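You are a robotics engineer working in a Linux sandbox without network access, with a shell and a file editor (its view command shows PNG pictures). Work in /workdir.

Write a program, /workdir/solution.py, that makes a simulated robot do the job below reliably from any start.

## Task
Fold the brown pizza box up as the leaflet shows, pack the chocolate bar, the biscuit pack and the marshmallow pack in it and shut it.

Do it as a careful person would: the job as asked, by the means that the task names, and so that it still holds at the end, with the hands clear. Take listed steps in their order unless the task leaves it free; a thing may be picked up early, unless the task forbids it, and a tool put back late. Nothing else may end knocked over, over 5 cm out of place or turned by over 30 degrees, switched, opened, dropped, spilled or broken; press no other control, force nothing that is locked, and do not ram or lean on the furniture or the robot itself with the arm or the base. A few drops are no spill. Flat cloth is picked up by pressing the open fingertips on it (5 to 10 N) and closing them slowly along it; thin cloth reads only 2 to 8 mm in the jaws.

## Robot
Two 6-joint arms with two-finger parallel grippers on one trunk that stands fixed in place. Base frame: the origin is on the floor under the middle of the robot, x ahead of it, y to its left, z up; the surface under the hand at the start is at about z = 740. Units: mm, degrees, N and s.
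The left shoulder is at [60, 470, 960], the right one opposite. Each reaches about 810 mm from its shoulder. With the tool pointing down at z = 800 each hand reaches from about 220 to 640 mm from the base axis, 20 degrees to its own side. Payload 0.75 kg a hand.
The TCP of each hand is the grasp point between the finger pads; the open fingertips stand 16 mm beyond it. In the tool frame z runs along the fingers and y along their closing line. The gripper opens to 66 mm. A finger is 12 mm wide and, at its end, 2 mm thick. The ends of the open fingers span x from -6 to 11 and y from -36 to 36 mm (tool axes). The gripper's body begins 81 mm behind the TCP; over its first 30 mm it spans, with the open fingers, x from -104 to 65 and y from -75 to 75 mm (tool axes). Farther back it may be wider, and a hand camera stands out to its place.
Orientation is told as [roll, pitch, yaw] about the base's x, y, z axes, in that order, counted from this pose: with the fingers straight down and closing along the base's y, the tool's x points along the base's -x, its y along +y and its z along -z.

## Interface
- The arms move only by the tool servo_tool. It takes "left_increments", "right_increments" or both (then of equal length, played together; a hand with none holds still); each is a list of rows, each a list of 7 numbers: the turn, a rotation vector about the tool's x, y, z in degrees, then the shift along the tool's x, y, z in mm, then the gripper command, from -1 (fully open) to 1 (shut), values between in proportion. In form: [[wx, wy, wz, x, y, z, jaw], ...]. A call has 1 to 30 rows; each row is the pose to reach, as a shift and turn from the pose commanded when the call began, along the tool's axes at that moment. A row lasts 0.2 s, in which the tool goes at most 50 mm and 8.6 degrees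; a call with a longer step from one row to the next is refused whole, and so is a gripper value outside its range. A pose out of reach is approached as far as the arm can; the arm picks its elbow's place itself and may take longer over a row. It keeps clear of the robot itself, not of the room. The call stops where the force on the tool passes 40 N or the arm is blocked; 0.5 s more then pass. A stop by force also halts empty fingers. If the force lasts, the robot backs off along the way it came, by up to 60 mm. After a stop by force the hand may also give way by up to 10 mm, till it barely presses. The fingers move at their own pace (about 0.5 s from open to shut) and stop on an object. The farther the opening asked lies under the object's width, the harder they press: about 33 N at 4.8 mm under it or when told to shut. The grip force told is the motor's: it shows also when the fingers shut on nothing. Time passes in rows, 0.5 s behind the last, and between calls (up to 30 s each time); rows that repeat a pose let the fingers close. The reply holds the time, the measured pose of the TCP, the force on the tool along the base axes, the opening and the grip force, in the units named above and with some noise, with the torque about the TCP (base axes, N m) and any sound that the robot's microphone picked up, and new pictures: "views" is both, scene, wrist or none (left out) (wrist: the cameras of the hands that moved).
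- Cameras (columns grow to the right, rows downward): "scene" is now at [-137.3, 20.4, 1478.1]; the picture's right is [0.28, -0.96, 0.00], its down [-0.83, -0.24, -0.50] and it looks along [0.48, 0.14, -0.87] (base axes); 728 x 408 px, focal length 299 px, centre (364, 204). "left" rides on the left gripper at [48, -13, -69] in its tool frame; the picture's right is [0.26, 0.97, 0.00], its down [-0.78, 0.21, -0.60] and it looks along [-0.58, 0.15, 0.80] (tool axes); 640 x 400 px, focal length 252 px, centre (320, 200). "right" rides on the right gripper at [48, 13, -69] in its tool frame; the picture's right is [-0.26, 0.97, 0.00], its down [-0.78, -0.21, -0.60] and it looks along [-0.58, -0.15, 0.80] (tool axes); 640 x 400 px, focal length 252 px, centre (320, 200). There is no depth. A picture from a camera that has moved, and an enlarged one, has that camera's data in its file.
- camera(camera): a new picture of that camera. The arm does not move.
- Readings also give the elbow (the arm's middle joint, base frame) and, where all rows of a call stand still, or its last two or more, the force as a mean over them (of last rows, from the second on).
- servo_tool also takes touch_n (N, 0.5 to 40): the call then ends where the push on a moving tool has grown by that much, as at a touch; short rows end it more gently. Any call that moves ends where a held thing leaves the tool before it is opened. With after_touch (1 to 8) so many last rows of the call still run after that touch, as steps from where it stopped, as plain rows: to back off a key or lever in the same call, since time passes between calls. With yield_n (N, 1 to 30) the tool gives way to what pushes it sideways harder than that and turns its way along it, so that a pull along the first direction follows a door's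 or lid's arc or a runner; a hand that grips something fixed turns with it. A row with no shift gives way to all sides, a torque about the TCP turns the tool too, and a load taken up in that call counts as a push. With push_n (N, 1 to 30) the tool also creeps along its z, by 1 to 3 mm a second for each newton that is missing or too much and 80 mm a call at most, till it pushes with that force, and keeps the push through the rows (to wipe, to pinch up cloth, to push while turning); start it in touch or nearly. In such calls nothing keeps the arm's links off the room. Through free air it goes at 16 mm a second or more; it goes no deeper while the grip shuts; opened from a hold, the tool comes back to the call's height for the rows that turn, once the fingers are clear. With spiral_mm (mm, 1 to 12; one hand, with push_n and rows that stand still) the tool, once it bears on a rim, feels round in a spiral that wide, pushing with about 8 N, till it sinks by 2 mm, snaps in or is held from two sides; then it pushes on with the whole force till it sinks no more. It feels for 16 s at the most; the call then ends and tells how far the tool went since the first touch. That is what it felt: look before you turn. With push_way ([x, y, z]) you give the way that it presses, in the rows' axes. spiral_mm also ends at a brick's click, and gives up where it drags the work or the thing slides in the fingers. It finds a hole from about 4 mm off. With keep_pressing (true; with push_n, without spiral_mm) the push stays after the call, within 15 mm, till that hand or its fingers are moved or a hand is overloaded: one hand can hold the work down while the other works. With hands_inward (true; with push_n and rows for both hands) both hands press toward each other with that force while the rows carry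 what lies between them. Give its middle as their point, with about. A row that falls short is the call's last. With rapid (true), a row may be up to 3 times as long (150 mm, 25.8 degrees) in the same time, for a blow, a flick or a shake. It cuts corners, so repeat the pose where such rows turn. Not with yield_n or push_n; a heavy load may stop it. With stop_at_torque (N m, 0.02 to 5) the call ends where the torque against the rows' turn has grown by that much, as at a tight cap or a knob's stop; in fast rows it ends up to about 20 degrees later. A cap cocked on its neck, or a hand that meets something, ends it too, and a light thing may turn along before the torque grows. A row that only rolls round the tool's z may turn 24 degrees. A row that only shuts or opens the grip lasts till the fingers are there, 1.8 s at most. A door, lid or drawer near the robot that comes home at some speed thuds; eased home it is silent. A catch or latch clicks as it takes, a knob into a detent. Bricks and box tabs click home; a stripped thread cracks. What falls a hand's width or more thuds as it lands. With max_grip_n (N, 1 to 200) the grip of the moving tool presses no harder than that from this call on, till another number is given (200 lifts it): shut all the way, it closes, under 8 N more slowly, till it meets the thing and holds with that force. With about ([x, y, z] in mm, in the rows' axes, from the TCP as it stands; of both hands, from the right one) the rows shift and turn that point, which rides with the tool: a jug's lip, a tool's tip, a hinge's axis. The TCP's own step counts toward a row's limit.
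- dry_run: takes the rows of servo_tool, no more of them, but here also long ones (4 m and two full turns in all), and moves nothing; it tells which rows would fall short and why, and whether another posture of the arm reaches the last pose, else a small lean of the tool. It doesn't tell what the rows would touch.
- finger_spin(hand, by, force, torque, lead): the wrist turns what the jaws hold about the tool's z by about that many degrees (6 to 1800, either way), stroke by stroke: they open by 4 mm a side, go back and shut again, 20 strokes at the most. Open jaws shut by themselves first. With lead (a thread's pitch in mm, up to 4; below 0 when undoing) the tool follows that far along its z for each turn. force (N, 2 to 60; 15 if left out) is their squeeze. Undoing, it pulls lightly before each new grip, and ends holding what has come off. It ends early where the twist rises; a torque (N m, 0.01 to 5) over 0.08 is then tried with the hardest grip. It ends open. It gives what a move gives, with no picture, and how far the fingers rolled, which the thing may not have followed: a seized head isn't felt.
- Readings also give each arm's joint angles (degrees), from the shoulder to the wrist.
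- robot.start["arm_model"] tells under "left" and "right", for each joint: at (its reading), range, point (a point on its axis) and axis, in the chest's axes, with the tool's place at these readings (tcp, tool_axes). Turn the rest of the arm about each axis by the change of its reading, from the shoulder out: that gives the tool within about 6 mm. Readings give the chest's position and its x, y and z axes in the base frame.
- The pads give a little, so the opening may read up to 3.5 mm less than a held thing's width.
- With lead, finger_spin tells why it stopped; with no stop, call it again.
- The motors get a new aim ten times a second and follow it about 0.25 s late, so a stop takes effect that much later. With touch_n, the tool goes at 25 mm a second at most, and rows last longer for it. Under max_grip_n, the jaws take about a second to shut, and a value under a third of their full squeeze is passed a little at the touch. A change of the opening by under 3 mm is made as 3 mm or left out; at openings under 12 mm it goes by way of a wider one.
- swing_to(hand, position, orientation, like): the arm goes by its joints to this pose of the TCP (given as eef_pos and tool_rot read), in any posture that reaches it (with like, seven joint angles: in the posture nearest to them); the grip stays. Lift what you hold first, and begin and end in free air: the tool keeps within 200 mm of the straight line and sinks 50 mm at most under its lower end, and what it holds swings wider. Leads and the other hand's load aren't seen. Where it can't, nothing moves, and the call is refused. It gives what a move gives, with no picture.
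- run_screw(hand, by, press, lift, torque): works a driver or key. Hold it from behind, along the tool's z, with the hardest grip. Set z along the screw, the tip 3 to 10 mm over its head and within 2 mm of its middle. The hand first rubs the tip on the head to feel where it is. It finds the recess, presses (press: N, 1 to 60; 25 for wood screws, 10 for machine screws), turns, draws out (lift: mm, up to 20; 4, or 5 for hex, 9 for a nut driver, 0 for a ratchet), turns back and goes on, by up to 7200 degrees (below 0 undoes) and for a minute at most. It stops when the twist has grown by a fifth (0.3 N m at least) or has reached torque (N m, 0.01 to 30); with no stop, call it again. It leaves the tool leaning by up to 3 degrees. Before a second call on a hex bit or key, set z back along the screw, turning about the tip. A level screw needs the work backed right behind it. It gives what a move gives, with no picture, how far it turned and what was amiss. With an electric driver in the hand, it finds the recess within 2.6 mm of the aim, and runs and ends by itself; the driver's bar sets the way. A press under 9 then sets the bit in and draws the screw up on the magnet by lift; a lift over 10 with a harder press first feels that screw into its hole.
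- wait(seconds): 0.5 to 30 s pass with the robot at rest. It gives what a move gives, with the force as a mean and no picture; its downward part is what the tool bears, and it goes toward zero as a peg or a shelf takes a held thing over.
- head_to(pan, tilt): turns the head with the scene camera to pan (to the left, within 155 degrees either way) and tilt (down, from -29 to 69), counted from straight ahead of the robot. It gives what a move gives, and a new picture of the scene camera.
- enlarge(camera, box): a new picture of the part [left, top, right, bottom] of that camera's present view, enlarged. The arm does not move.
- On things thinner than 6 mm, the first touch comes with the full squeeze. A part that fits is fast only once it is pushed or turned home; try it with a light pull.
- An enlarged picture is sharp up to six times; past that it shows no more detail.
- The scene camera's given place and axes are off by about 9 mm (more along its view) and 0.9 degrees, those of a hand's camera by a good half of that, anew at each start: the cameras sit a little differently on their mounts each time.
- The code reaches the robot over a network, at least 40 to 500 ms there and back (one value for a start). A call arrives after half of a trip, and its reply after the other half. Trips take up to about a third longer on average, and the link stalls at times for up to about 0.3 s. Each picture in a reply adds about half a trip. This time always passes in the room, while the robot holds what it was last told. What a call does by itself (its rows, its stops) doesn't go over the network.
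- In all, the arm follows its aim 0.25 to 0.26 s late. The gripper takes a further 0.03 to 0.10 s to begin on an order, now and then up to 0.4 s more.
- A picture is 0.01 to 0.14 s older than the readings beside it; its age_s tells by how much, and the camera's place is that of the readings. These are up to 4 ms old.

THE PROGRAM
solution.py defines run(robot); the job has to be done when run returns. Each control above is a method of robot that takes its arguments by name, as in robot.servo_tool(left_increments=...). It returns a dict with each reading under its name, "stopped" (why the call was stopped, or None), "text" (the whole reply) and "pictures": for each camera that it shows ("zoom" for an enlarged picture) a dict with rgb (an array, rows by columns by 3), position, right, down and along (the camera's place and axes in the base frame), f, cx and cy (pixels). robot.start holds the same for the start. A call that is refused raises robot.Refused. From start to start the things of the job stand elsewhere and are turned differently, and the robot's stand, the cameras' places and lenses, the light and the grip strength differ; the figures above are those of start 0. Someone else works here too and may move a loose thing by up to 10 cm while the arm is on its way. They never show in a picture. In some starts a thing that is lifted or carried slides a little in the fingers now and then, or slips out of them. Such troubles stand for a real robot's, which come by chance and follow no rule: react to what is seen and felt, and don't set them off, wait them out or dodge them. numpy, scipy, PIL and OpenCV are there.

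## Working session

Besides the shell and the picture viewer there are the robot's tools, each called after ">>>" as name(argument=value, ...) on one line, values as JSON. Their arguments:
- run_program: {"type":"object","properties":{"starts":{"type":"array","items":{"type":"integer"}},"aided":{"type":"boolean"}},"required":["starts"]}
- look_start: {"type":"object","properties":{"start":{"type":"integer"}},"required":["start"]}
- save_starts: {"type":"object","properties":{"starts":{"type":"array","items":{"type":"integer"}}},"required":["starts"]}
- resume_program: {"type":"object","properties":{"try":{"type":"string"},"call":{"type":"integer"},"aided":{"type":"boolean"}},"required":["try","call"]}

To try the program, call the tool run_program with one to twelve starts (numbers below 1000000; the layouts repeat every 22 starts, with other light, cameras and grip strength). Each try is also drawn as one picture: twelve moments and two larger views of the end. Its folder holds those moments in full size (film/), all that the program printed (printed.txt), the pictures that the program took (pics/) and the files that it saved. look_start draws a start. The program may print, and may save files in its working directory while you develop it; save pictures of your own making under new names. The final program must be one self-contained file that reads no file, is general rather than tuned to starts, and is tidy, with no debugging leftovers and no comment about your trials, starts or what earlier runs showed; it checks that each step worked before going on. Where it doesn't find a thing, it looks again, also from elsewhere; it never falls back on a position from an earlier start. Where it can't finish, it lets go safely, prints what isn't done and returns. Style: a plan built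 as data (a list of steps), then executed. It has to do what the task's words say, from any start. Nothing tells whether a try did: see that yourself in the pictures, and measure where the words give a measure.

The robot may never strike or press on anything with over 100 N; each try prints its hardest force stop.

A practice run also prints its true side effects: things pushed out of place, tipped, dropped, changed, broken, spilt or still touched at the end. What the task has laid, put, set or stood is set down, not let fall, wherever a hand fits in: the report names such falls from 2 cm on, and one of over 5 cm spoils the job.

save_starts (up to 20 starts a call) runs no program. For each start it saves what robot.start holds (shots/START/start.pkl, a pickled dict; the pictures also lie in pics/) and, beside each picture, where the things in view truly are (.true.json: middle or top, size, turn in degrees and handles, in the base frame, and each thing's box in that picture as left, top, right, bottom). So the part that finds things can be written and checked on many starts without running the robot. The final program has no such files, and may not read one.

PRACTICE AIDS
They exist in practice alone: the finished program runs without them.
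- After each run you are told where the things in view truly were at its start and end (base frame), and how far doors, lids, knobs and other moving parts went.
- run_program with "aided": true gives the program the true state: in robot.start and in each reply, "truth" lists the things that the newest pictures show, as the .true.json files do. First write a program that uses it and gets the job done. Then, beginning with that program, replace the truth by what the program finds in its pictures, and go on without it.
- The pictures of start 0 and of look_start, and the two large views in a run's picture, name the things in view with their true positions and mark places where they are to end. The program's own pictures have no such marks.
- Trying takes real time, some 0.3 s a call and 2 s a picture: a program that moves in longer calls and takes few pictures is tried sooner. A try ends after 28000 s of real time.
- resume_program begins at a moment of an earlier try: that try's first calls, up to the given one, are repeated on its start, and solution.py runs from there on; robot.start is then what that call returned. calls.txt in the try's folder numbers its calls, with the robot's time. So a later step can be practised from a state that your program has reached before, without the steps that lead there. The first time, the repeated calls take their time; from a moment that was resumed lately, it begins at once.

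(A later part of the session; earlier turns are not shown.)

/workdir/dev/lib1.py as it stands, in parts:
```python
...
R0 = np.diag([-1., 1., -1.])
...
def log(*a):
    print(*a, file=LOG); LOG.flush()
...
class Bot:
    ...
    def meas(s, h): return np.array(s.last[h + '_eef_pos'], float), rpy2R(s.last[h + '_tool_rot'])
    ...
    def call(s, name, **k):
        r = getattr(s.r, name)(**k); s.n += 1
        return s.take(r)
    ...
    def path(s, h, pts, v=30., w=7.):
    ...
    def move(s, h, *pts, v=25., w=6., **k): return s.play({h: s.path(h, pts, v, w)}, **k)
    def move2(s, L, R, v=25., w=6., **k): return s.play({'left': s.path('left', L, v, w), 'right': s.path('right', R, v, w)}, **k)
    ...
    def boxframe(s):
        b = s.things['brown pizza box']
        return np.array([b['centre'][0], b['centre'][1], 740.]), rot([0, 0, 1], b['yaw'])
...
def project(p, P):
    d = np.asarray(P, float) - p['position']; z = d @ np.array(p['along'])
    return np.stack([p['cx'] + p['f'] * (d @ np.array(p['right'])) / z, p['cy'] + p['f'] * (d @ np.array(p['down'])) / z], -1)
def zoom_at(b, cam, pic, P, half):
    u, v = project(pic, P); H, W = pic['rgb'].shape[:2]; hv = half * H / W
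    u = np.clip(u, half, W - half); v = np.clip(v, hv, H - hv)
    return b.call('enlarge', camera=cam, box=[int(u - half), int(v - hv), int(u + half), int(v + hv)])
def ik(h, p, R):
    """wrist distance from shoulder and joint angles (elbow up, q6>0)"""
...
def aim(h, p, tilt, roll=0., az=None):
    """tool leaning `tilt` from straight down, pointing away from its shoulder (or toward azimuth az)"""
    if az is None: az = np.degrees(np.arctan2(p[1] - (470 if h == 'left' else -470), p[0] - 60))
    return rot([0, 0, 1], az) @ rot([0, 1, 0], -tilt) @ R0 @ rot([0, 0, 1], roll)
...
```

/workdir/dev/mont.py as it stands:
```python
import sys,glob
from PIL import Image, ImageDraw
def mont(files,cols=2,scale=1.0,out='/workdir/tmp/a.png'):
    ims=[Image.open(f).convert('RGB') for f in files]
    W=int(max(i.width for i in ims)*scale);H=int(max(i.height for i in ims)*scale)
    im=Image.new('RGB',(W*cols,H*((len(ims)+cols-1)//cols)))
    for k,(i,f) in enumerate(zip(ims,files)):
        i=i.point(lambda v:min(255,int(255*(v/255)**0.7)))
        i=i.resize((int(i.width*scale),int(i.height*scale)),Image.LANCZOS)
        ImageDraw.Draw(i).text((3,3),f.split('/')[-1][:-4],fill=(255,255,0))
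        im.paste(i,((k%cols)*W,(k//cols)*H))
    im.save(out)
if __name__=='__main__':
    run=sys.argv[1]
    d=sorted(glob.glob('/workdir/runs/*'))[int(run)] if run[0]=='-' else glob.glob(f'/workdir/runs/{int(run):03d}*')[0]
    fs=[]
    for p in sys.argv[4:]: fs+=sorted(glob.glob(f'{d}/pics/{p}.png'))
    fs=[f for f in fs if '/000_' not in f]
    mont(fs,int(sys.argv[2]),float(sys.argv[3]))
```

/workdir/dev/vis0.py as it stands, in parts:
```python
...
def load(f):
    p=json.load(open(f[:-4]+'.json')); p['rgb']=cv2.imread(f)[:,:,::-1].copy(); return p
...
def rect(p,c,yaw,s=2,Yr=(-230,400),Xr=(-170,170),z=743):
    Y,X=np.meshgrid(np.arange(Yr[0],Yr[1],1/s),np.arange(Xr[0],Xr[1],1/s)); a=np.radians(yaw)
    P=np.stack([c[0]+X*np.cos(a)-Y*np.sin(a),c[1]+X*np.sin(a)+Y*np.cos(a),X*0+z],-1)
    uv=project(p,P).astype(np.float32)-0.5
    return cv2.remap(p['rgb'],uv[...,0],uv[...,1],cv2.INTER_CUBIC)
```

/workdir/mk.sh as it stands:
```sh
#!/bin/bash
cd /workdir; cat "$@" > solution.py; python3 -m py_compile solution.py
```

```bash
cd /workdir && cat $(ls -d runs/* | tail -1)/log.txt
```

```text
press out [148.8  61.3   1. ] in [83.1 61.4  3.6] F [ 2.7  2.1 22.1] T [15. 57. -8.] w 65.7 g 0.1 rs 0.0
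feel out [141.8  61.4   1.3] in [83.  61.5  3.7] F [ 5.1  6.4 19.1] T [ -9.  57. -14.] w 58.9 g 6.7 rs 0.0
reopen out [147.5  60.5   0.8] in [81.6 60.6  3.9] F [-4.1 -4.2  8.8] T [14. 28.  1.] w 65.9 g 0.2 rs 0.0
('close', 10, 7) out [142.   61.1   1.1] in [83.5 61.2  3.5] F [ 6.3  6.  19.4] T [-5. 62. -8.] w 58.5 g 8.6 rs 0.3
wait out [141.8  61.    1.1] in [83.5 61.1  3.5] F [ 5.5  4.5 18.7] T [-3. 64. -6.] w 58.4 g 7.9 rs 0.3
-2 out [141.2  61.3   5.5] in [83.  61.5  3.3] F [ 7.3  8.  20.6] T [  5.  73. -13.] w 58.2 g 9.4 rs 5.6
-6 out [136.   61.7   8.7] in [83.  61.9  3.1] F [ 4.7  6.4 18.8] T [-1. 58. -4.] w 53.3 g 0.1 rs 0.4
open out [146.2  60.8  10.2] in [80.7 61.   3.4] F [-5.  -5.   7.6] T [ 9. 16.  1.] w 65.9 g 0.1 rs 0.4
press out [148.2  59.7   0.5] in [82.5 59.4  3.6] F [-0.2 -1.5 20.5] T [ 22.  55. -10.] w 65.7 g 0.0 rs 0.4
feel out [142.9  59.8   1.1] in [82.7 59.5  3.7] F [ 4.5  4.4 17. ] T [-7. 66. -2.] w 60.3 g 7.2 rs 0.7
reopen out [147.4  59.9   0.7] in [81.6 59.4  3.8] F [-5.  -6.3  5.9] T [ 2. 17.  1.] w 65.9 g 0.0 rs 0.7
('close', 15, 7) out [142.8  60.5   1.2] in [84.6 60.   3.6] F [ 5.7  6.2 19.1] T [ 0. 66. -2.] w 58.2 g 11.7 rs 1.3
wait out [142.8  60.4   1.3] in [84.6 59.9  3.5] F [ 6.1  5.5 18.8] T [-5. 69.  2.] w 58.2 g 12.1 rs 1.3
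-2 out [142.4  60.8   5.5] in [84.4 60.4  3.5] F [ 6.6  6.7 19.1] T [ 3. 74.  0.] w 58.1 g 11.5 rs 6.4
-6 out [141.8  61.    9.3] in [84.2 60.8  3.2] F [ 8.   7.3 20.3] T [ 1. 78. -3.] w 58.0 g 10.7 rs 11.1
-9 out [141.   61.3  11.9] in [84.  61.1  3. ] F [ 7.9  7.6 19.4] T [ 6. 84. -4.] w 57.7 g 10.6 rs 14.4
-12 out [139.8  61.1  14.5] in [83.7 61.1  2.5] F [ 7.2  6.7 17.7] T [10. 78. -3.] w 57.4 g 9.9 rs 18.1
-15 out [134.7  61.2  15.7] in [84.4 61.2  2.3] F [ 5.   4.5 16.1] T [ 2. 41. -5.] w 52.1 g 0.1 rs 3.6
-18 out [133.1  61.6  18.2] in [84.5 61.7  2.2] F [ 7.1  6.7 17.4] T [ -6.  41. -18.] w 51.2 g 0.1 rs 3.6
-24 out [130.2  61.6  22.8] in [83.7 61.7  1.8] F [ 6.4  6.4 16.5] T [ 3. 24. -1.] w 51.0 g 0.1 rs 3.6
-30 out [127.7  61.3  26.9] in [84.1 61.6  1.4] F [ 8.2  8.9 18.5] T [ -7.  26. -12.] w 50.5 g 0.0 rs 3.6
-37 out [124.1  61.3  31.3] in [83.9 61.5  0.9] F [10.5  8.8 17.5] T [-1. 23. -2.] w 50.4 g 0.0 rs 3.6
open out [133.7  60.4  40. ] in [81.5 60.1  1.3] F [-7.3 -5.8  7.9] T [0. 1. 3.] w 65.0 g 0.0 rs 3.6
press out [148.   60.8   0.5] in [82.3 61.2  3.7] F [-2.5 -1.6 18.4] T [16. 45. -8.] w 65.8 g 0.0 rs 3.6
feel out [143.   61.1   0.9] in [82.3 61.5  3.7] F [ 1.6  0.1 16.7] T [ 11.  28. -10.] w 60.8 g 9.5 rs 3.6
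reopen out [147.1  60.7   0.5] in [81.3 60.9  3.8] F [-6.7 -4.9  6.3] T [13. 24.  5.] w 65.9 g 0.1 rs 3.7
('close', 200, 2) out [143.8  61.1   1. ] in [83.5 61.3  3.8] F [ 5.7  5.  17.9] T [-6. 63. -3.] w 60.3 g 3.0 rs 3.9
wait out [143.7  61.    1. ] in [83.5 61.2  3.8] F [ 4.9  4.5 18.7] T [-5. 60. -4.] w 60.3 g 2.9 rs 4.0
-2 out [143.2  61.8   5.4] in [83.2 62.1  3.3] F [ 5.7  6.1 17.6] T [ 0. 77.  1.] w 60.1 g 2.2 rs 9.7
-6 out [142.5  62.1   9.2] in [83.  62.6  3.1] F [ 5.9  6.9 17.6] T [ 2. 76. -4.] w 59.9 g 1.5 rs 14.2
-9 out [141.7  62.2  12.1] in [82.8 62.7  3.2] F [ 5.8  5.2 17.1] T [  5.  78. -10.] w 59.6 g 2.3 rs 16.6
-12 out [139.4  62.7  14.7] in [82.7 63.2  2.7] F [ 3.   3.9 15. ] T [ 8. 28. -4.] w 58.0 g 0.1 rs 4.1
-15 out [137.7  62.6  17.3] in [82.3 63.2  2.5] F [ 6.7  6.6 18.1] T [ -7.  53. -11.] w 57.3 g 0.2 rs 4.1
-18 out [136.6  62.8  20. ] in [82.4 63.4  2.3] F [ 6.7  7.8 18.2] T [ -8.  47. -10.] w 57.1 g 0.1 rs 4.1
-24 out [134.  63.  25.] in [82.3 63.7  1.9] F [ 7.2  7.7 17.8] T [-5. 41. -9.] w 56.7 g 0.1 rs 4.1
-30 out [131.   62.9  29.8] in [82.4 63.7  1.5] F [ 8.8  8.3 18.8] T [ -3.  35. -13.] w 56.3 g 0.0 rs 4.1
-37 out [127.3  62.6  34.5] in [82.3 63.5  1. ] F [ 9.2  7.9 16.9] T [ -1.  25. -11.] w 56.1 g 0.1 rs 4.1
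open out [133.1  62.3  39.7] in [81.4 62.9  1.4] F [-5.7 -3.2  9. ] T [ 9. -0.  3.] w 64.4 g 0.0 rs 4.1
press out [147.8  60.1   0.5] in [82.1 59.7  3.8] F [-0.5 -0.6 19.5] T [17. 51. -5.] w 65.8 g 0.1 rs 4.1
feel out [142.7  60.3   1. ] in [81.9 60.   3.8] F [ 5.9  5.2 19.9] T [ 0. 70. -6.] w 60.8 g 10.3 rs 4.6
reopen out [146.9  60.1   0.7] in [81.1 59.5  3.8] F [-4.8 -6.2  7.6] T [10. 19. -1.] w 65.9 g 0.2 rs 4.8
('close', 200, 3) out [143.2  60.5   1.2] in [83.5 60.   3.7] F [ 6.2  6.3 17.6] T [-9. 60. -1.] w 59.8 g 5.1 rs 5.1
wait out [143.   60.5   1.2] in [83.5 60.   3.7] F [ 6.1  5.1 19.3] T [-4. 70. -1.] w 59.6 g 3.8 rs 5.1
-2 out [142.7  60.8   5.2] in [83.2 60.4  3.4] F [ 5.3  5.1 17.9] T [-3. 76.  4.] w 59.6 g 4.2 rs 10.2
-6 out [141.9  61.2   9.3] in [82.8 60.9  3.3] F [ 5.6  4.9 19.4] T [ 7. 79. -5.] w 59.4 g 2.9 rs 15.1
-9 out [141.1  61.2  12.3] in [82.7 61.1  3.1] F [ 5.6  5.6 16.8] T [ 0. 76. -4.] w 59.1 g 2.8 rs 18.8
-12 out [140.3  61.7  14.7] in [82.7 61.7  2.5] F [ 6.4  6.2 16.8] T [ 2. 77. -9.] w 58.9 g 1.6 rs 21.7
-15 out [139.   61.5  17.6] in [82.3 61.7  2.5] F [ 7.5  6.7 17.5] T [ 5. 78. -9.] w 58.7 g 2.0 rs 24.8
-18 out [138.1  61.5  20.4] in [82.5 61.7  2.2] F [ 6.8  6.8 16.9] T [-10.  71. -18.] w 58.5 g 1.4 rs 27.6
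-24 out [133.4  62.1  24.6] in [82.4 62.2  1.8] F [ 7.2  6.4 17.5] T [ -5.  37. -15.] w 55.9 g 0.1 rs 10.1
-30 out [130.2  62.   29.5] in [82.4 62.3  1.6] F [ 8.4  6.8 16.7] T [ 2. 32. -7.] w 55.4 g 0.0 rs 10.1
-37 out [126.3  61.5  33.8] in [82.1 61.8  0.7] F [ 9.3  7.3 17.6] T [-2. 30. -2.] w 55.2 g 0.2 rs 10.1
open out [132.6  61.4  39.7] in [81.1 61.5  1.1] F [-5.  -4.   8.9] T [ 6. -4.  3.] w 64.3 g 0.0 rs 10.1
back out [147.8  60.    4. ] in [81.9 59.   3.9] F [-5.9 -5.8  7.1] T [ 7. 18.  4.] w 65.9 g 0.1 rs 10.1
(56, 0) out [143.   60.7   3.6] in [85.6 59.9  3.3] F [ 9.1  6.5 20.4] T [-7. 53. -6.] w 57.4 g 3.4 rs 10.4
(50, -3) out [141.9  60.5   6.7] in [85.2 59.9  3.3] F [10.   8.  20.4] T [ 5. 56. -6.] w 56.8 g 15.7 rs 14.0
(44, -9) out [136.   59.1  10.9] in [87.3 58.4  2.7] F [10.9  9.6 20.5] T [  2.  54. -11.] w 49.3 g 14.0 rs 19.7
(38, -15) out [130.9  57.1  15.4] in [86.4 56.5  3.1] F [10.4  7.5 20.3] T [ 1. 55. -8.] w 46.1 g 19.7 rs 25.7
(30, -18) out [127.5  56.   17.5] in [83.9 55.4  3.1] F [12.3  8.4 22.6] T [ 12.  57. -16.] w 45.9 g 19.3 rs 28.5
(22, -18) out [123.5  53.8  17.5] in [80.3 53.2  3.1] F [12.9  7.3 23.9] T [ 12.  53. -19.] w 45.6 g 23.8 rs 28.7
(14, -18) out [119.6  52.   17.5] in [76.4 51.4  3.3] F [12.4  6.3 24.2] T [  4.  54. -14.] w 45.5 g 24.1 rs 28.5
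(8, -18) out [118.6  51.6  17.7] in [75.5 51.   3.3] F [13.4  7.7 24.1] T [ 10.  49. -19.] w 45.4 g 24.0 rs 28.7
open out [127.7  59.8  17.2] in [79.6 59.1  2.1] F [-8.4 -7.8  6.2] T [ 0.  8. 13.] w 50.4 g 0.1 rs 11.0
77  [487.0, -36.0, 742.0] -179.0 0 {'rs': 11.0}
```

```bash
cd /workdir
python3 - <<'E'
import json,numpy as np,sys
sys.path.insert(0,'dev'); from vis0 import *
from PIL import Image, ImageDraw
ims=[]
for n in range(22):
    T={}
    for c in ['scene','left','right']:
        for x in json.load(open(f'shots/{n}/pics/000_{c}.true.json'))['things']: T[x['name']]=x
    b=T['brown pizza box']; 
    print(n,b['centre'][:2],round(b['yaw']%360),[(k[:4],[int(v) for v in x['centre'][:2]],int(x['yaw'])) for k,x in T.items() if 'pizza' not in k], T.get('box leaflet',{}).get('size') if n<4 else '')
    p=load(f'shots/{n}/pics/000_scene.png')
    X,Y=np.meshgrid(np.arange(900,100,-3.5),np.arange(560,-660,-3.5),indexing='ij')
    uv=project(p,np.stack([X,Y,X*0+742],-1)).astype(np.float32)
    im=cv2.remap(p['rgb'],uv[...,0],uv[...,1],cv2.INTER_LINEAR); im=(255*(im/255)**.7).astype(np.uint8)
    im=Image.fromarray(im); d=ImageDraw.Draw(im); d.text((2,2),str(n),fill=(255,255,0))
    cx,cy=(560+60)/3.5,(900-410)/3.5; d.line([cx-5,cy,cx+5,cy],fill=(255,0,0)); d.line([cx,cy-5,cx,cy+5],fill=(255,0,0)); ims.append(im)
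W,H=ims[0].size; M=Image.new('RGB',(W*5,H*5))
for k,i in enumerate(ims): M.paste(i,(k%5*W,k//5*H))
M.save('tmp/a.png')
E
```

```text
0 [374.0, -32.0] 157 [('choc', [315, 269], -56), ('bisc', [423, 298], -69), ('mars', [528, 350], 77)] None
1 [362.0, -20.0] 183 [('choc', [323, 336], 59), ('bisc', [520, 216], 3), ('mars', [592, 326], 46)] None
2 [416.0, -28.0] 167 [('choc', [250, 296], -74), ('bisc', [335, 285], -102), ('mars', [497, 266], -69)] None
3 [472.0, -42.0] 180 [('choc', [362, 315], -61), ('bisc', [511, 312], -92), ('mars', [621, 256], 51)] None
4 [418.0, -15.0] 182 [('choc', [315, 324], -45), ('bisc', [441, 355], 83), ('mars', [556, 320], 75)] 
5 [372.0, -40.0] 157 [('choc', [275, 259], -108), ('bisc', [449, 408], -81), ('mars', [431, 251], 173)] 
6 [389.0, -4.0] 165 [('choc', [344, 293], 112), ('bisc', [452, 337], -85), ('mars', [551, 293], 95)] 
7 [466.0, -68.0] 181 [('choc', [562, 355], 2), ('bisc', [369, 295], -180), ('mars', [568, 227], -14)] 
8 [353.0, -161.0] 155 [('choc', [606, 248], -171), ('bisc', [466, 71], -35), ('mars', [650, 111], -110)] 
9 [386.0, -4.0] 172 [('choc', [321, 344], -156), ('bisc', [450, 285], -88), ('mars', [565, 338], 79)] 
10 [385.0, -90.0] 203 [('choc', [308, 230], -3), ('bisc', [371, 362], -153), ('mars', [451, 258], -4)] 
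11 [438.0, -28.0] 166 [('choc', [262, 233], -74), ('bisc', [394, 261], -110), ('mars', [570, 267], 161)] 
12 [370.0, -39.0] 187 [('choc', [311, 282], -68), ('bisc', [531, 270], 97), ('mars', [622, 261], -104)] 
13 [470.0, -28.0] 198 [('choc', [381, 236], -177), ('bisc', [485, 260], -92), ('mars', [606, 256], -36)] 
14 [388.0, -53.0] 184 [('choc', [351, 333], -100), ('bisc', [461, 275], -115), ('mars', [577, 292], 71)] 
15 [450.0, -85.0] 195 [('choc', [369, 263], 92), ('bisc', [543, 279], -107), ('mars', [685, 267], 78)] 
16 [392.0, -30.0] 186 [('choc', [338, 309], -86), ('bisc', [448, 266], -82), ('mars', [586, 280], 36)] 
17 [379.0, -68.0] 191 [('choc', [324, 289], -55), ('bisc', [474, 273], -113), ('mars', [650, 206], 102)] 
18 [403.0, -93.0] 165 [('choc', [339, 286], -125), ('bisc', [578, 252], 89), ('mars', [480, 368], 14)] 
19 [412.0, -27.0] 146 [('choc', [323, 265], 82), ('bisc', [432, 344], -48), ('mars', [599, 239], 146)] 
20 [461.0, 6.0] 160 [('choc', [343, 273], -79), ('bisc', [470, 279], -135), ('mars', [623, 298], -165)] 
21 [443.0, -88.0] 201 [('choc', [395, 243], 85), ('bisc', [465, 300], -87), ('mars', [670, 276], 84)] 
```

View /workdir/tmp/a.png

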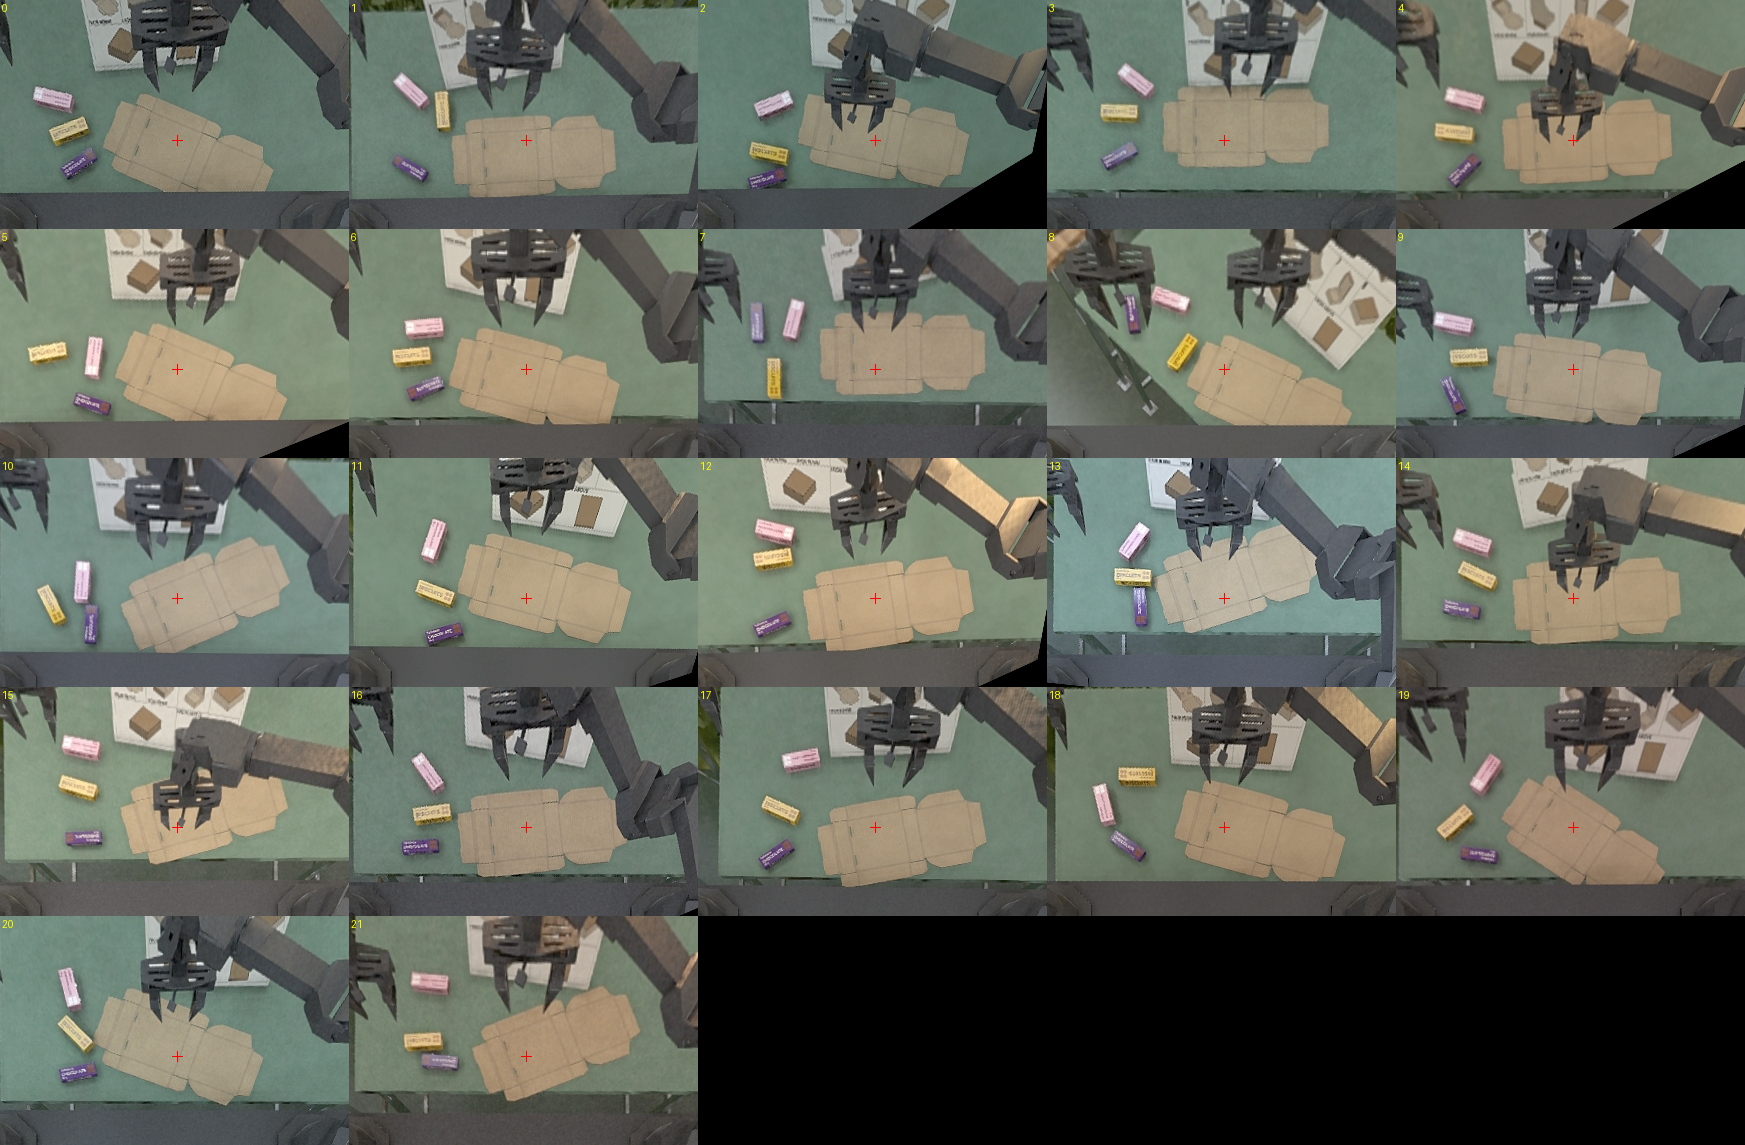

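```bash
cd /workdir
cat > dev/e15.py <<'E'
def main(b):
    rng=np.random.default_rng(2); data=[]
    c,B=b.boxframe()
    park={'left':(np.array([330,400,1000.]),R0),'right':(np.array([330,-400,1000.]),R0)}
    b.move2([park['left']],[park['right']])
    r=b.call('head_to',pan=0,tilt=55); pic=r['pictures']['scene']
    z=zoom_at(b,'scene',pic,c+B@[0,80,0],125)['pictures']['zoom']
    data.append(dict(h='scene',pic=z,truth=dict(b.things)))
    for h,sg in (('right',-1),('left',1)):
        for k in range(16):
            while True:
                p=c+B@[rng.uniform(-100,90),-sg*rng.uniform(-20,130),rng.uniform(50,110)]
                R=aim(h,p,rng.uniform(0,45),rng.uniform(-120,120),az=-sg*rng.uniform(0,180))
                D,q=ik(h,p,R); w=p-200*R[:,2]
                if D<590 and 20<q[5]<115 and q[1]<68 and abs(q[6])<150 and abs(q[4])<120 and 280<w[0]<580 and 300<p[0]<560: break
            up=np.array([0,0,50.])
            b.move(h,(b.goal[h][0]+up*(k>0),),(p+up,R),(p,R,[-1,-1,.2,1][k%4]),(None,),views='wrist')
            data.append(dict(h=h,pic=b.last['pictures'][h],p=b.meas(h)[0],R=b.meas(h)[1],q=b.last[h+'_joint angles'],w=b.last[h+'_grip_width'],dir=b.dir[h].copy()))
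        b.move(h,(b.goal[h][0]+up,),park[h])
    pickle.dump(dict(data=data,model=b.r.start['arm_model']),open('cal.pkl','wb'))
E
./mk.sh dev/lib1.py dev/e15.py && python3 dev/fake.py 4 16 2>&1 | tail -20
```

```text
start 4 calls 37
start 16 calls 39
```

>>> run_program(starts=[4,16], aided=true)

```text
start 4: the program ran to its end; ended at 149 s after 37 calls; force stops 0; side effects: none; picture: runs/026_start4/film.png
truly, at the start (base frame, mm): brown pizza box middle [418.0, -15.0, 741.0], turned -178.0 degrees; chocolate bar middle [315.0, 324.0, 748.0], turned -45.0 degrees; brown pizza box inside top [418.0, -17.0, 743.0], turned -178.0 degrees; biscuit pack middle [441.0, 355.0, 751.0], turned 83.0 degrees; marshmallow pack middle [556.0, 320.0, 751.0], turned 75.0 degrees; brown pizza box right side middle [301.0, -20.0, 741.0], turned to 0.0 degrees (shut 90.0, open 0.0); brown pizza box right front ear middle [295.0, 102.0, 741.0], turned to -0.0 degrees (shut 90.0, open 0.0); brown pizza box right back ear middle [306.0, -142.0, 741.0], turned to 0.0 degrees (shut 90.0, open 0.0); brown pizza box front wall middle [412.0, 107.0, 741.0], turned to -0.0 degrees (shut 90.0, open 0.0); brown pizza box wall top middle [411.0, 136.0, 741.0], turned to -0.0 degrees (shut 90.0, open 0.0); brown pizza box back wall middle [423.0, -137.0, 741.0], turned to -0.0 degrees (shut 90.0, open 0.0); brown pizza box inner wall middle [410.0, 164.0, 741.0], turned to 0.0 degrees (shut 90.0, open 0.0); brown pizza box left side middle [535.0, -10.0, 741.0], turned to 0.0 degrees (shut 90.0, open 0.0); brown pizza box right lid wing middle [321.0, -262.0, 741.0], turned to 0.0 degrees (shut 90.0, open 0.0); brown pizza box left front ear middle [529.0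, 112.0, 741.0], turned to -0.0 degrees (shut 90.0, open 0.0); brown pizza box left back ear middle [540.0, -132.0, 741.0], turned to 0.0 degrees (shut 90.0, open 0.0)
truly, at the end (base frame, mm): brown pizza box middle [418.0, -15.0, 741.0], turned -178.0 degrees; chocolate bar middle [315.0, 324.0, 748.0], turned -45.0 degrees; brown pizza box inside top [418.0, -17.0, 743.0], turned -178.0 degrees; biscuit pack middle [441.0, 355.0, 751.0], turned 83.0 degrees; marshmallow pack middle [556.0, 320.0, 751.0], turned 75.0 degrees; brown pizza box lid flap middle [433.0, -367.0, 741.0], turned to 0.0 degrees (shut 90.0, open 0.0); brown pizza box right lid wing middle [321.0, -262.0, 741.0], turned to 0.0 degrees (shut 90.0, open 0.0); brown pizza box lid middle [428.0, -254.0, 741.0], turned to -0.0 degrees (shut 90.0, open 0.0); brown pizza box inner wall middle [410.0, 164.0, 741.0], turned to 0.0 degrees (shut 90.0, open 0.0); brown pizza box left lid wing middle [535.0, -253.0, 741.0], turned to 0.0 degrees (shut 90.0, open 0.0); brown pizza box right back ear middle [306.0, -142.0, 741.0], turned to 0.0 degrees (shut 90.0, open 0.0); brown pizza box wall top middle [411.0, 136.0, 741.0], turned to -0.0 degrees (shut 90.0, open 0.0); brown pizza box back wall middle [423.0, -137.0, 741.0], turned to -0.0 degrees (shut 90.0, open 0.0); brown pizza box right front ear middle [295.0, 102.0, 741.0], turned to -0.0 degrees (shut 90.0, open 0.0); brown pizza box front wall middle [412.0, 107.0, 741.0], turned to -0.0 degrees (shut 90.0, open 0.0); brown pizza box left back ear middle [540.0, -132.0, 741.0], turned to 0.0 degrees (shut 90.0, open 0.0)
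truly, parts that move: brown pizza box right side turns from 90 (shut) to 0 (open) degrees: 0 at the start, 0 to 0 on the way, 0 at the end; brown pizza box right front ear turns from 90 (shut) to 0 (open) degrees: -0 at the start, -0 to -0 on the way, -0 at the end; brown pizza box right back ear turns from 90 (shut) to 0 (open) degrees: 0 at the start, 0 to 0 on the way, 0 at the end; brown pizza box front wall turns from 90 (shut) to 0 (open) degrees: -0 at the start, -0 to -0 on the way, -0 at the end; brown pizza box wall top turns from 90 (shut) to 0 (open) degrees: -0 at the start, -0 to -0 on the way, -0 at the end; brown pizza box back wall turns from 90 (shut) to 0 (open) degrees: -0 at the start, -0 to -0 on the way, -0 at the end; brown pizza box inner wall turns from 90 (shut) to 0 (open) degrees: 0 at the start, 0 to 0 on the way, 0 at the end; brown pizza box left side turns from 90 (shut) to 0 (open) degrees: 0 at the start, 0 to 0 on the way, 0 at the end

start 16: the program ran to its end; ended at 160 s after 39 calls; force stops 0; side effects: none; picture: runs/026_start16/film.png
truly, at the start (base frame, mm): brown pizza box middle [392.0, -30.0, 741.0], turned -174.0 degrees; chocolate bar middle [338.0, 309.0, 748.0], turned -86.0 degrees; brown pizza box inside top [392.0, -32.0, 743.0], turned -174.0 degrees; biscuit pack middle [448.0, 266.0, 751.0], turned -82.0 degrees; marshmallow pack middle [586.0, 280.0, 751.0], turned 36.0 degrees; brown pizza box right side middle [275.0, -42.0, 741.0], turned to 0.0 degrees (shut 90.0, open 0.0); brown pizza box inner wall middle [374.0, 148.0, 741.0], turned to 0.0 degrees (shut 90.0, open 0.0); brown pizza box right front ear middle [263.0, 80.0, 741.0], turned to -0.0 degrees (shut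 90.0, open 0.0); brown pizza box wall top middle [376.0, 120.0, 741.0], turned to 0.0 degrees (shut 90.0, open 0.0); brown pizza box front wall middle [379.0, 91.0, 741.0], turned to -0.0 degrees (shut 90.0, open 0.0); brown pizza box right back ear middle [287.0, -163.0, 741.0], turned to 0.0 degrees (shut 90.0, open 0.0); brown pizza box back wall middle [404.0, -152.0, 741.0], turned to -0.0 degrees (shut 90.0, open 0.0); brown pizza box left front ear middle [496.0, 103.0, 741.0], turned to -0.0 degrees (shut 90.0, open 0.0); brown pizza box left side middle [508.0, -19.0, 741.0], turned to 0.0 degrees (shut 90.0, open 0.0); brown pizza box left back ear middle [520.0, -140.0, 741.0], turned to 0.0 degrees (shut 90.0, open 0.0); brown pizza box right lid wing middle [309.0, -283.0, 741.0], turned to 0.0 degrees (shut 90.0, open 0.0)
truly, at the end (base frame, mm): brown pizza box middle [392.0, -30.0, 741.0], turned -174.0 degrees; chocolate bar middle [338.0, 309.0, 748.0], turned -86.0 degrees; brown pizza box inside top [392.0, -32.0, 743.0], turned -174.0 degrees; biscuit pack middle [448.0, 266.0, 751.0], turned -82.0 degrees; marshmallow pack middle [586.0, 280.0, 751.0], turned 36.0 degrees; brown pizza box lid flap middle [427.0, -380.0, 741.0], turned to 0.0 degrees (shut 90.0, open 0.0); brown pizza box right lid wing middle [309.0, -283.0, 741.0], turned to 0.0 degrees (shut 90.0, open 0.0); brown pizza box lid middle [416.0, -268.0, 741.0], turned to -0.0 degrees (shut 90.0, open 0.0); brown pizza box left lid wing middle [523.0, -261.0, 741.0], turned to 0.0 degrees (shut 90.0, open 0.0); brown pizza box right back ear middle [287.0, -163.0, 741.0], turned to 0.0 degrees (shut 90.0, open 0.0); brown pizza box inner wall middle [374.0, 148.0, 741.0],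 turned to 0.0 degrees (shut 90.0, open 0.0); brown pizza box back wall middle [404.0, -152.0, 741.0], turned to -0.0 degrees (shut 90.0, open 0.0); brown pizza box wall top middle [376.0, 120.0, 741.0], turned to 0.0 degrees (shut 90.0, open 0.0); brown pizza box front wall middle [379.0, 91.0, 741.0], turned to -0.0 degrees (shut 90.0, open 0.0); brown pizza box left back ear middle [520.0, -140.0, 741.0], turned to 0.0 degrees (shut 90.0, open 0.0); brown pizza box right front ear middle [263.0, 80.0, 741.0], turned to -0.0 degrees (shut 90.0, open 0.0)
truly, parts that move: brown pizza box right side turns from 90 (shut) to 0 (open) degrees: 0 at the start, 0 to 0 on the way, 0 at the end; brown pizza box inner wall turns from 90 (shut) to 0 (open) degrees: 0 at the start, 0 to 0 on the way, 0 at the end; brown pizza box right front ear turns from 90 (shut) to 0 (open) degrees: -0 at the start, -0 to -0 on the way, -0 at the end; brown pizza box wall top turns from 90 (shut) to 0 (open) degrees: 0 at the start, 0 to 0 on the way, 0 at the end; brown pizza box front wall turns from 90 (shut) to 0 (open) degrees: -0 at the start, -0 to -0 on the way, -0 at the end; brown pizza box right back ear turns from 90 (shut) to 0 (open) degrees: 0 at the start, 0 to 0 on the way, 0 at the end; brown pizza box back wall turns from 90 (shut) to 0 (open) degrees: -0 at the start, -0 to -0 on the way, -0 at the end; brown pizza box left front ear turns from 90 (shut) to 0 (open) degrees: -0 at the start, -0 to -0 on the way, -0 at the end
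```

```bash
cd /workdir && cat runs/026*/log.txt; python3 dev/mont.py -1 5 0.5 '0[0-2]*t'
```

```text
(no output)
```

View /workdir/tmp/a.png

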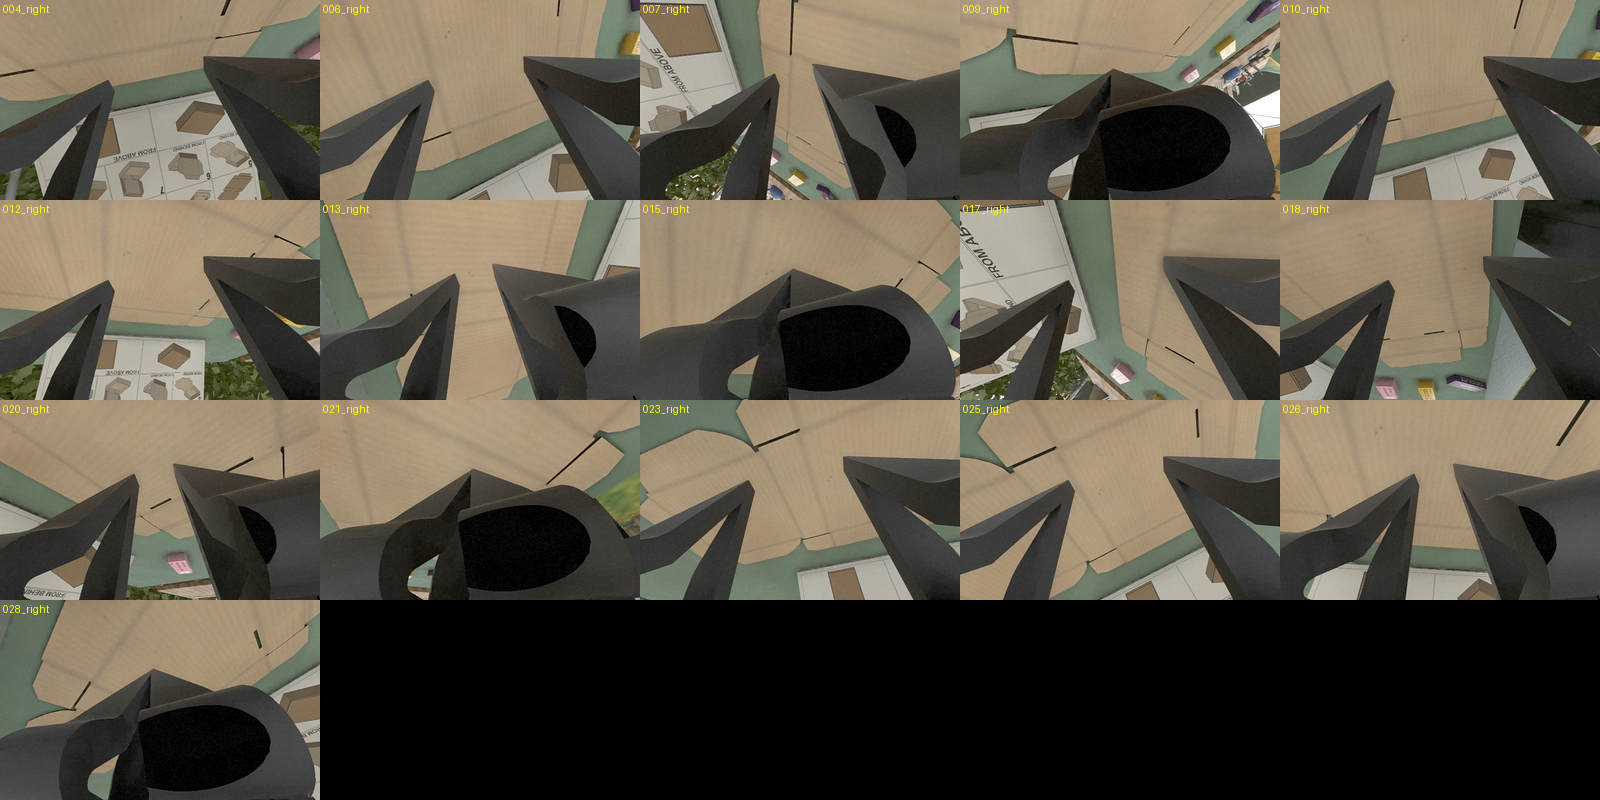

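```bash
cd /workdir
python3 - <<'E'
import sys,pickle,json; sys.path.insert(0,'dev'); from vis0 import *
np.set_printoptions(precision=2)
for n in range(0,22,2):
    out=[]
    for cam in ('scene','right','left'):
        p=load(f'shots/{n}/pics/000_{cam}.png'); T={x['name']:x for x in json.load(open(f'shots/{n}/pics/000_scene.true.json'))['things']}
        b=T['brown pizza box']; a=np.radians(b['yaw']); B=np.array([[np.cos(a),-np.sin(a),0],[np.sin(a),np.cos(a),0],[0,0,1]])
        def col(P):
            u,v=project(p,np.array(b['centre'])+B@P).astype(int)
            if not(3<u<p['rgb'].shape[1]-3 and 3<v<p['rgb'].shape[0]-3): return None
            c=np.median(p['rgb'][v-3:v+4,u-3:u+4].reshape(-1,3),0); return (int(c[1]),round(float(np.log(c[0]/c[1])),2),round(float(np.log(c[2]/c[1])),2))
        out.append((col([20,0,0]),col([-190,-200,0])))
    print(n,out)
d=pickle.load(open('runs/026_start4/cal.pkl','rb'))['data']
T=d[0]['truth']; b=T['brown pizza box']
im=rect(d[0]['pic'],b['centre'],182.4,s=2.5); im=cv2.resize(im,None,fx=1,fy=1)
for X in range(-150,151,50): cv2.putText(im,str(X),(0,int((X+170)*2.5)+4),0,.4,(255,255,0))
cv2.imwrite('tmp/a.png',im[:,:,::-1]); print({k:v for k,v in d[0]['pic'].items() if k!='rgb'})
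E
```

```text
0 [((114, 0.1, -0.25), (84, -0.3, -0.15)), ((110, 0.13, -0.25), (132, -0.02, -0.03)), (None, (34, 0.0, -0.03))]
2 [((112, 0.07, -0.25), (77, -0.34, -0.15)), ((114, 0.11, -0.25), (67, -0.25, -0.11)), (None, (26, -0.08, -0.08))]
4 [((119, 0.19, -0.34), (85, -0.18, -0.24)), ((127, 0.18, -0.32), (33, -0.03, -0.13)), ((116, 0.17, -0.32), (111, 0.01, -0.12))]
6 [((134, 0.21, -0.34), (108, -0.17, -0.25)), ((124, 0.25, -0.39), (26, 0.11, -0.12)), (None, (33, 0.03, -0.1))]
8 [((139, 0.17, -0.34), (114, -0.2, -0.24)), ((160, 0.18, -0.34), (126, -0.19, -0.25)), (None, (16, 0.06, -0.13))]
10 [((144, 0.11, -0.19), (118, -0.27, -0.08)), ((123, 0.09, -0.18), (34, -0.03, 0.0)), (None, (99, -0.26, -0.1))]
12 [((140, 0.21, -0.35), (121, -0.16, -0.24)), ((121, 0.2, -0.31), (39, 0.05, -0.05)), (None, (123, -0.19, -0.23))]
14 [((127, 0.18, -0.33), (108, -0.19, -0.23)), ((142, 0.16, -0.31), (45, 0.13, -0.25)), (None, (55, -0.22, -0.27))]
16 [((120, 0.17, -0.23), (98, -0.22, -0.13)), ((123, 0.15, -0.25), (32, 0.0, -0.03)), (None, (100, -0.21, -0.15))]
18 [((117, 0.21, -0.33), (133, 0.04, -0.09)), ((132, 0.19, -0.3), (142, 0.03, -0.07)), (None, (35, 0.03, -0.06))]
20 [((134, 0.08, -0.24), (105, -0.31, -0.14)), ((144, 0.07, -0.22), (104, -0.3, -0.1)), ((148, 0.01, -0.19), (47, -0.19, 0.1))]
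{'position': array([-127.6,    0.2, 1485. ]), 'right': array([ 0., -1.,  0.]), 'down': array([-0.82, -0.  , -0.57]), 'along': array([ 0.57,  0.  , -0.82]), 'f': 725.2, 'cx': 288.8, 'cy': 222.8, 'age_s': 0.038}
```

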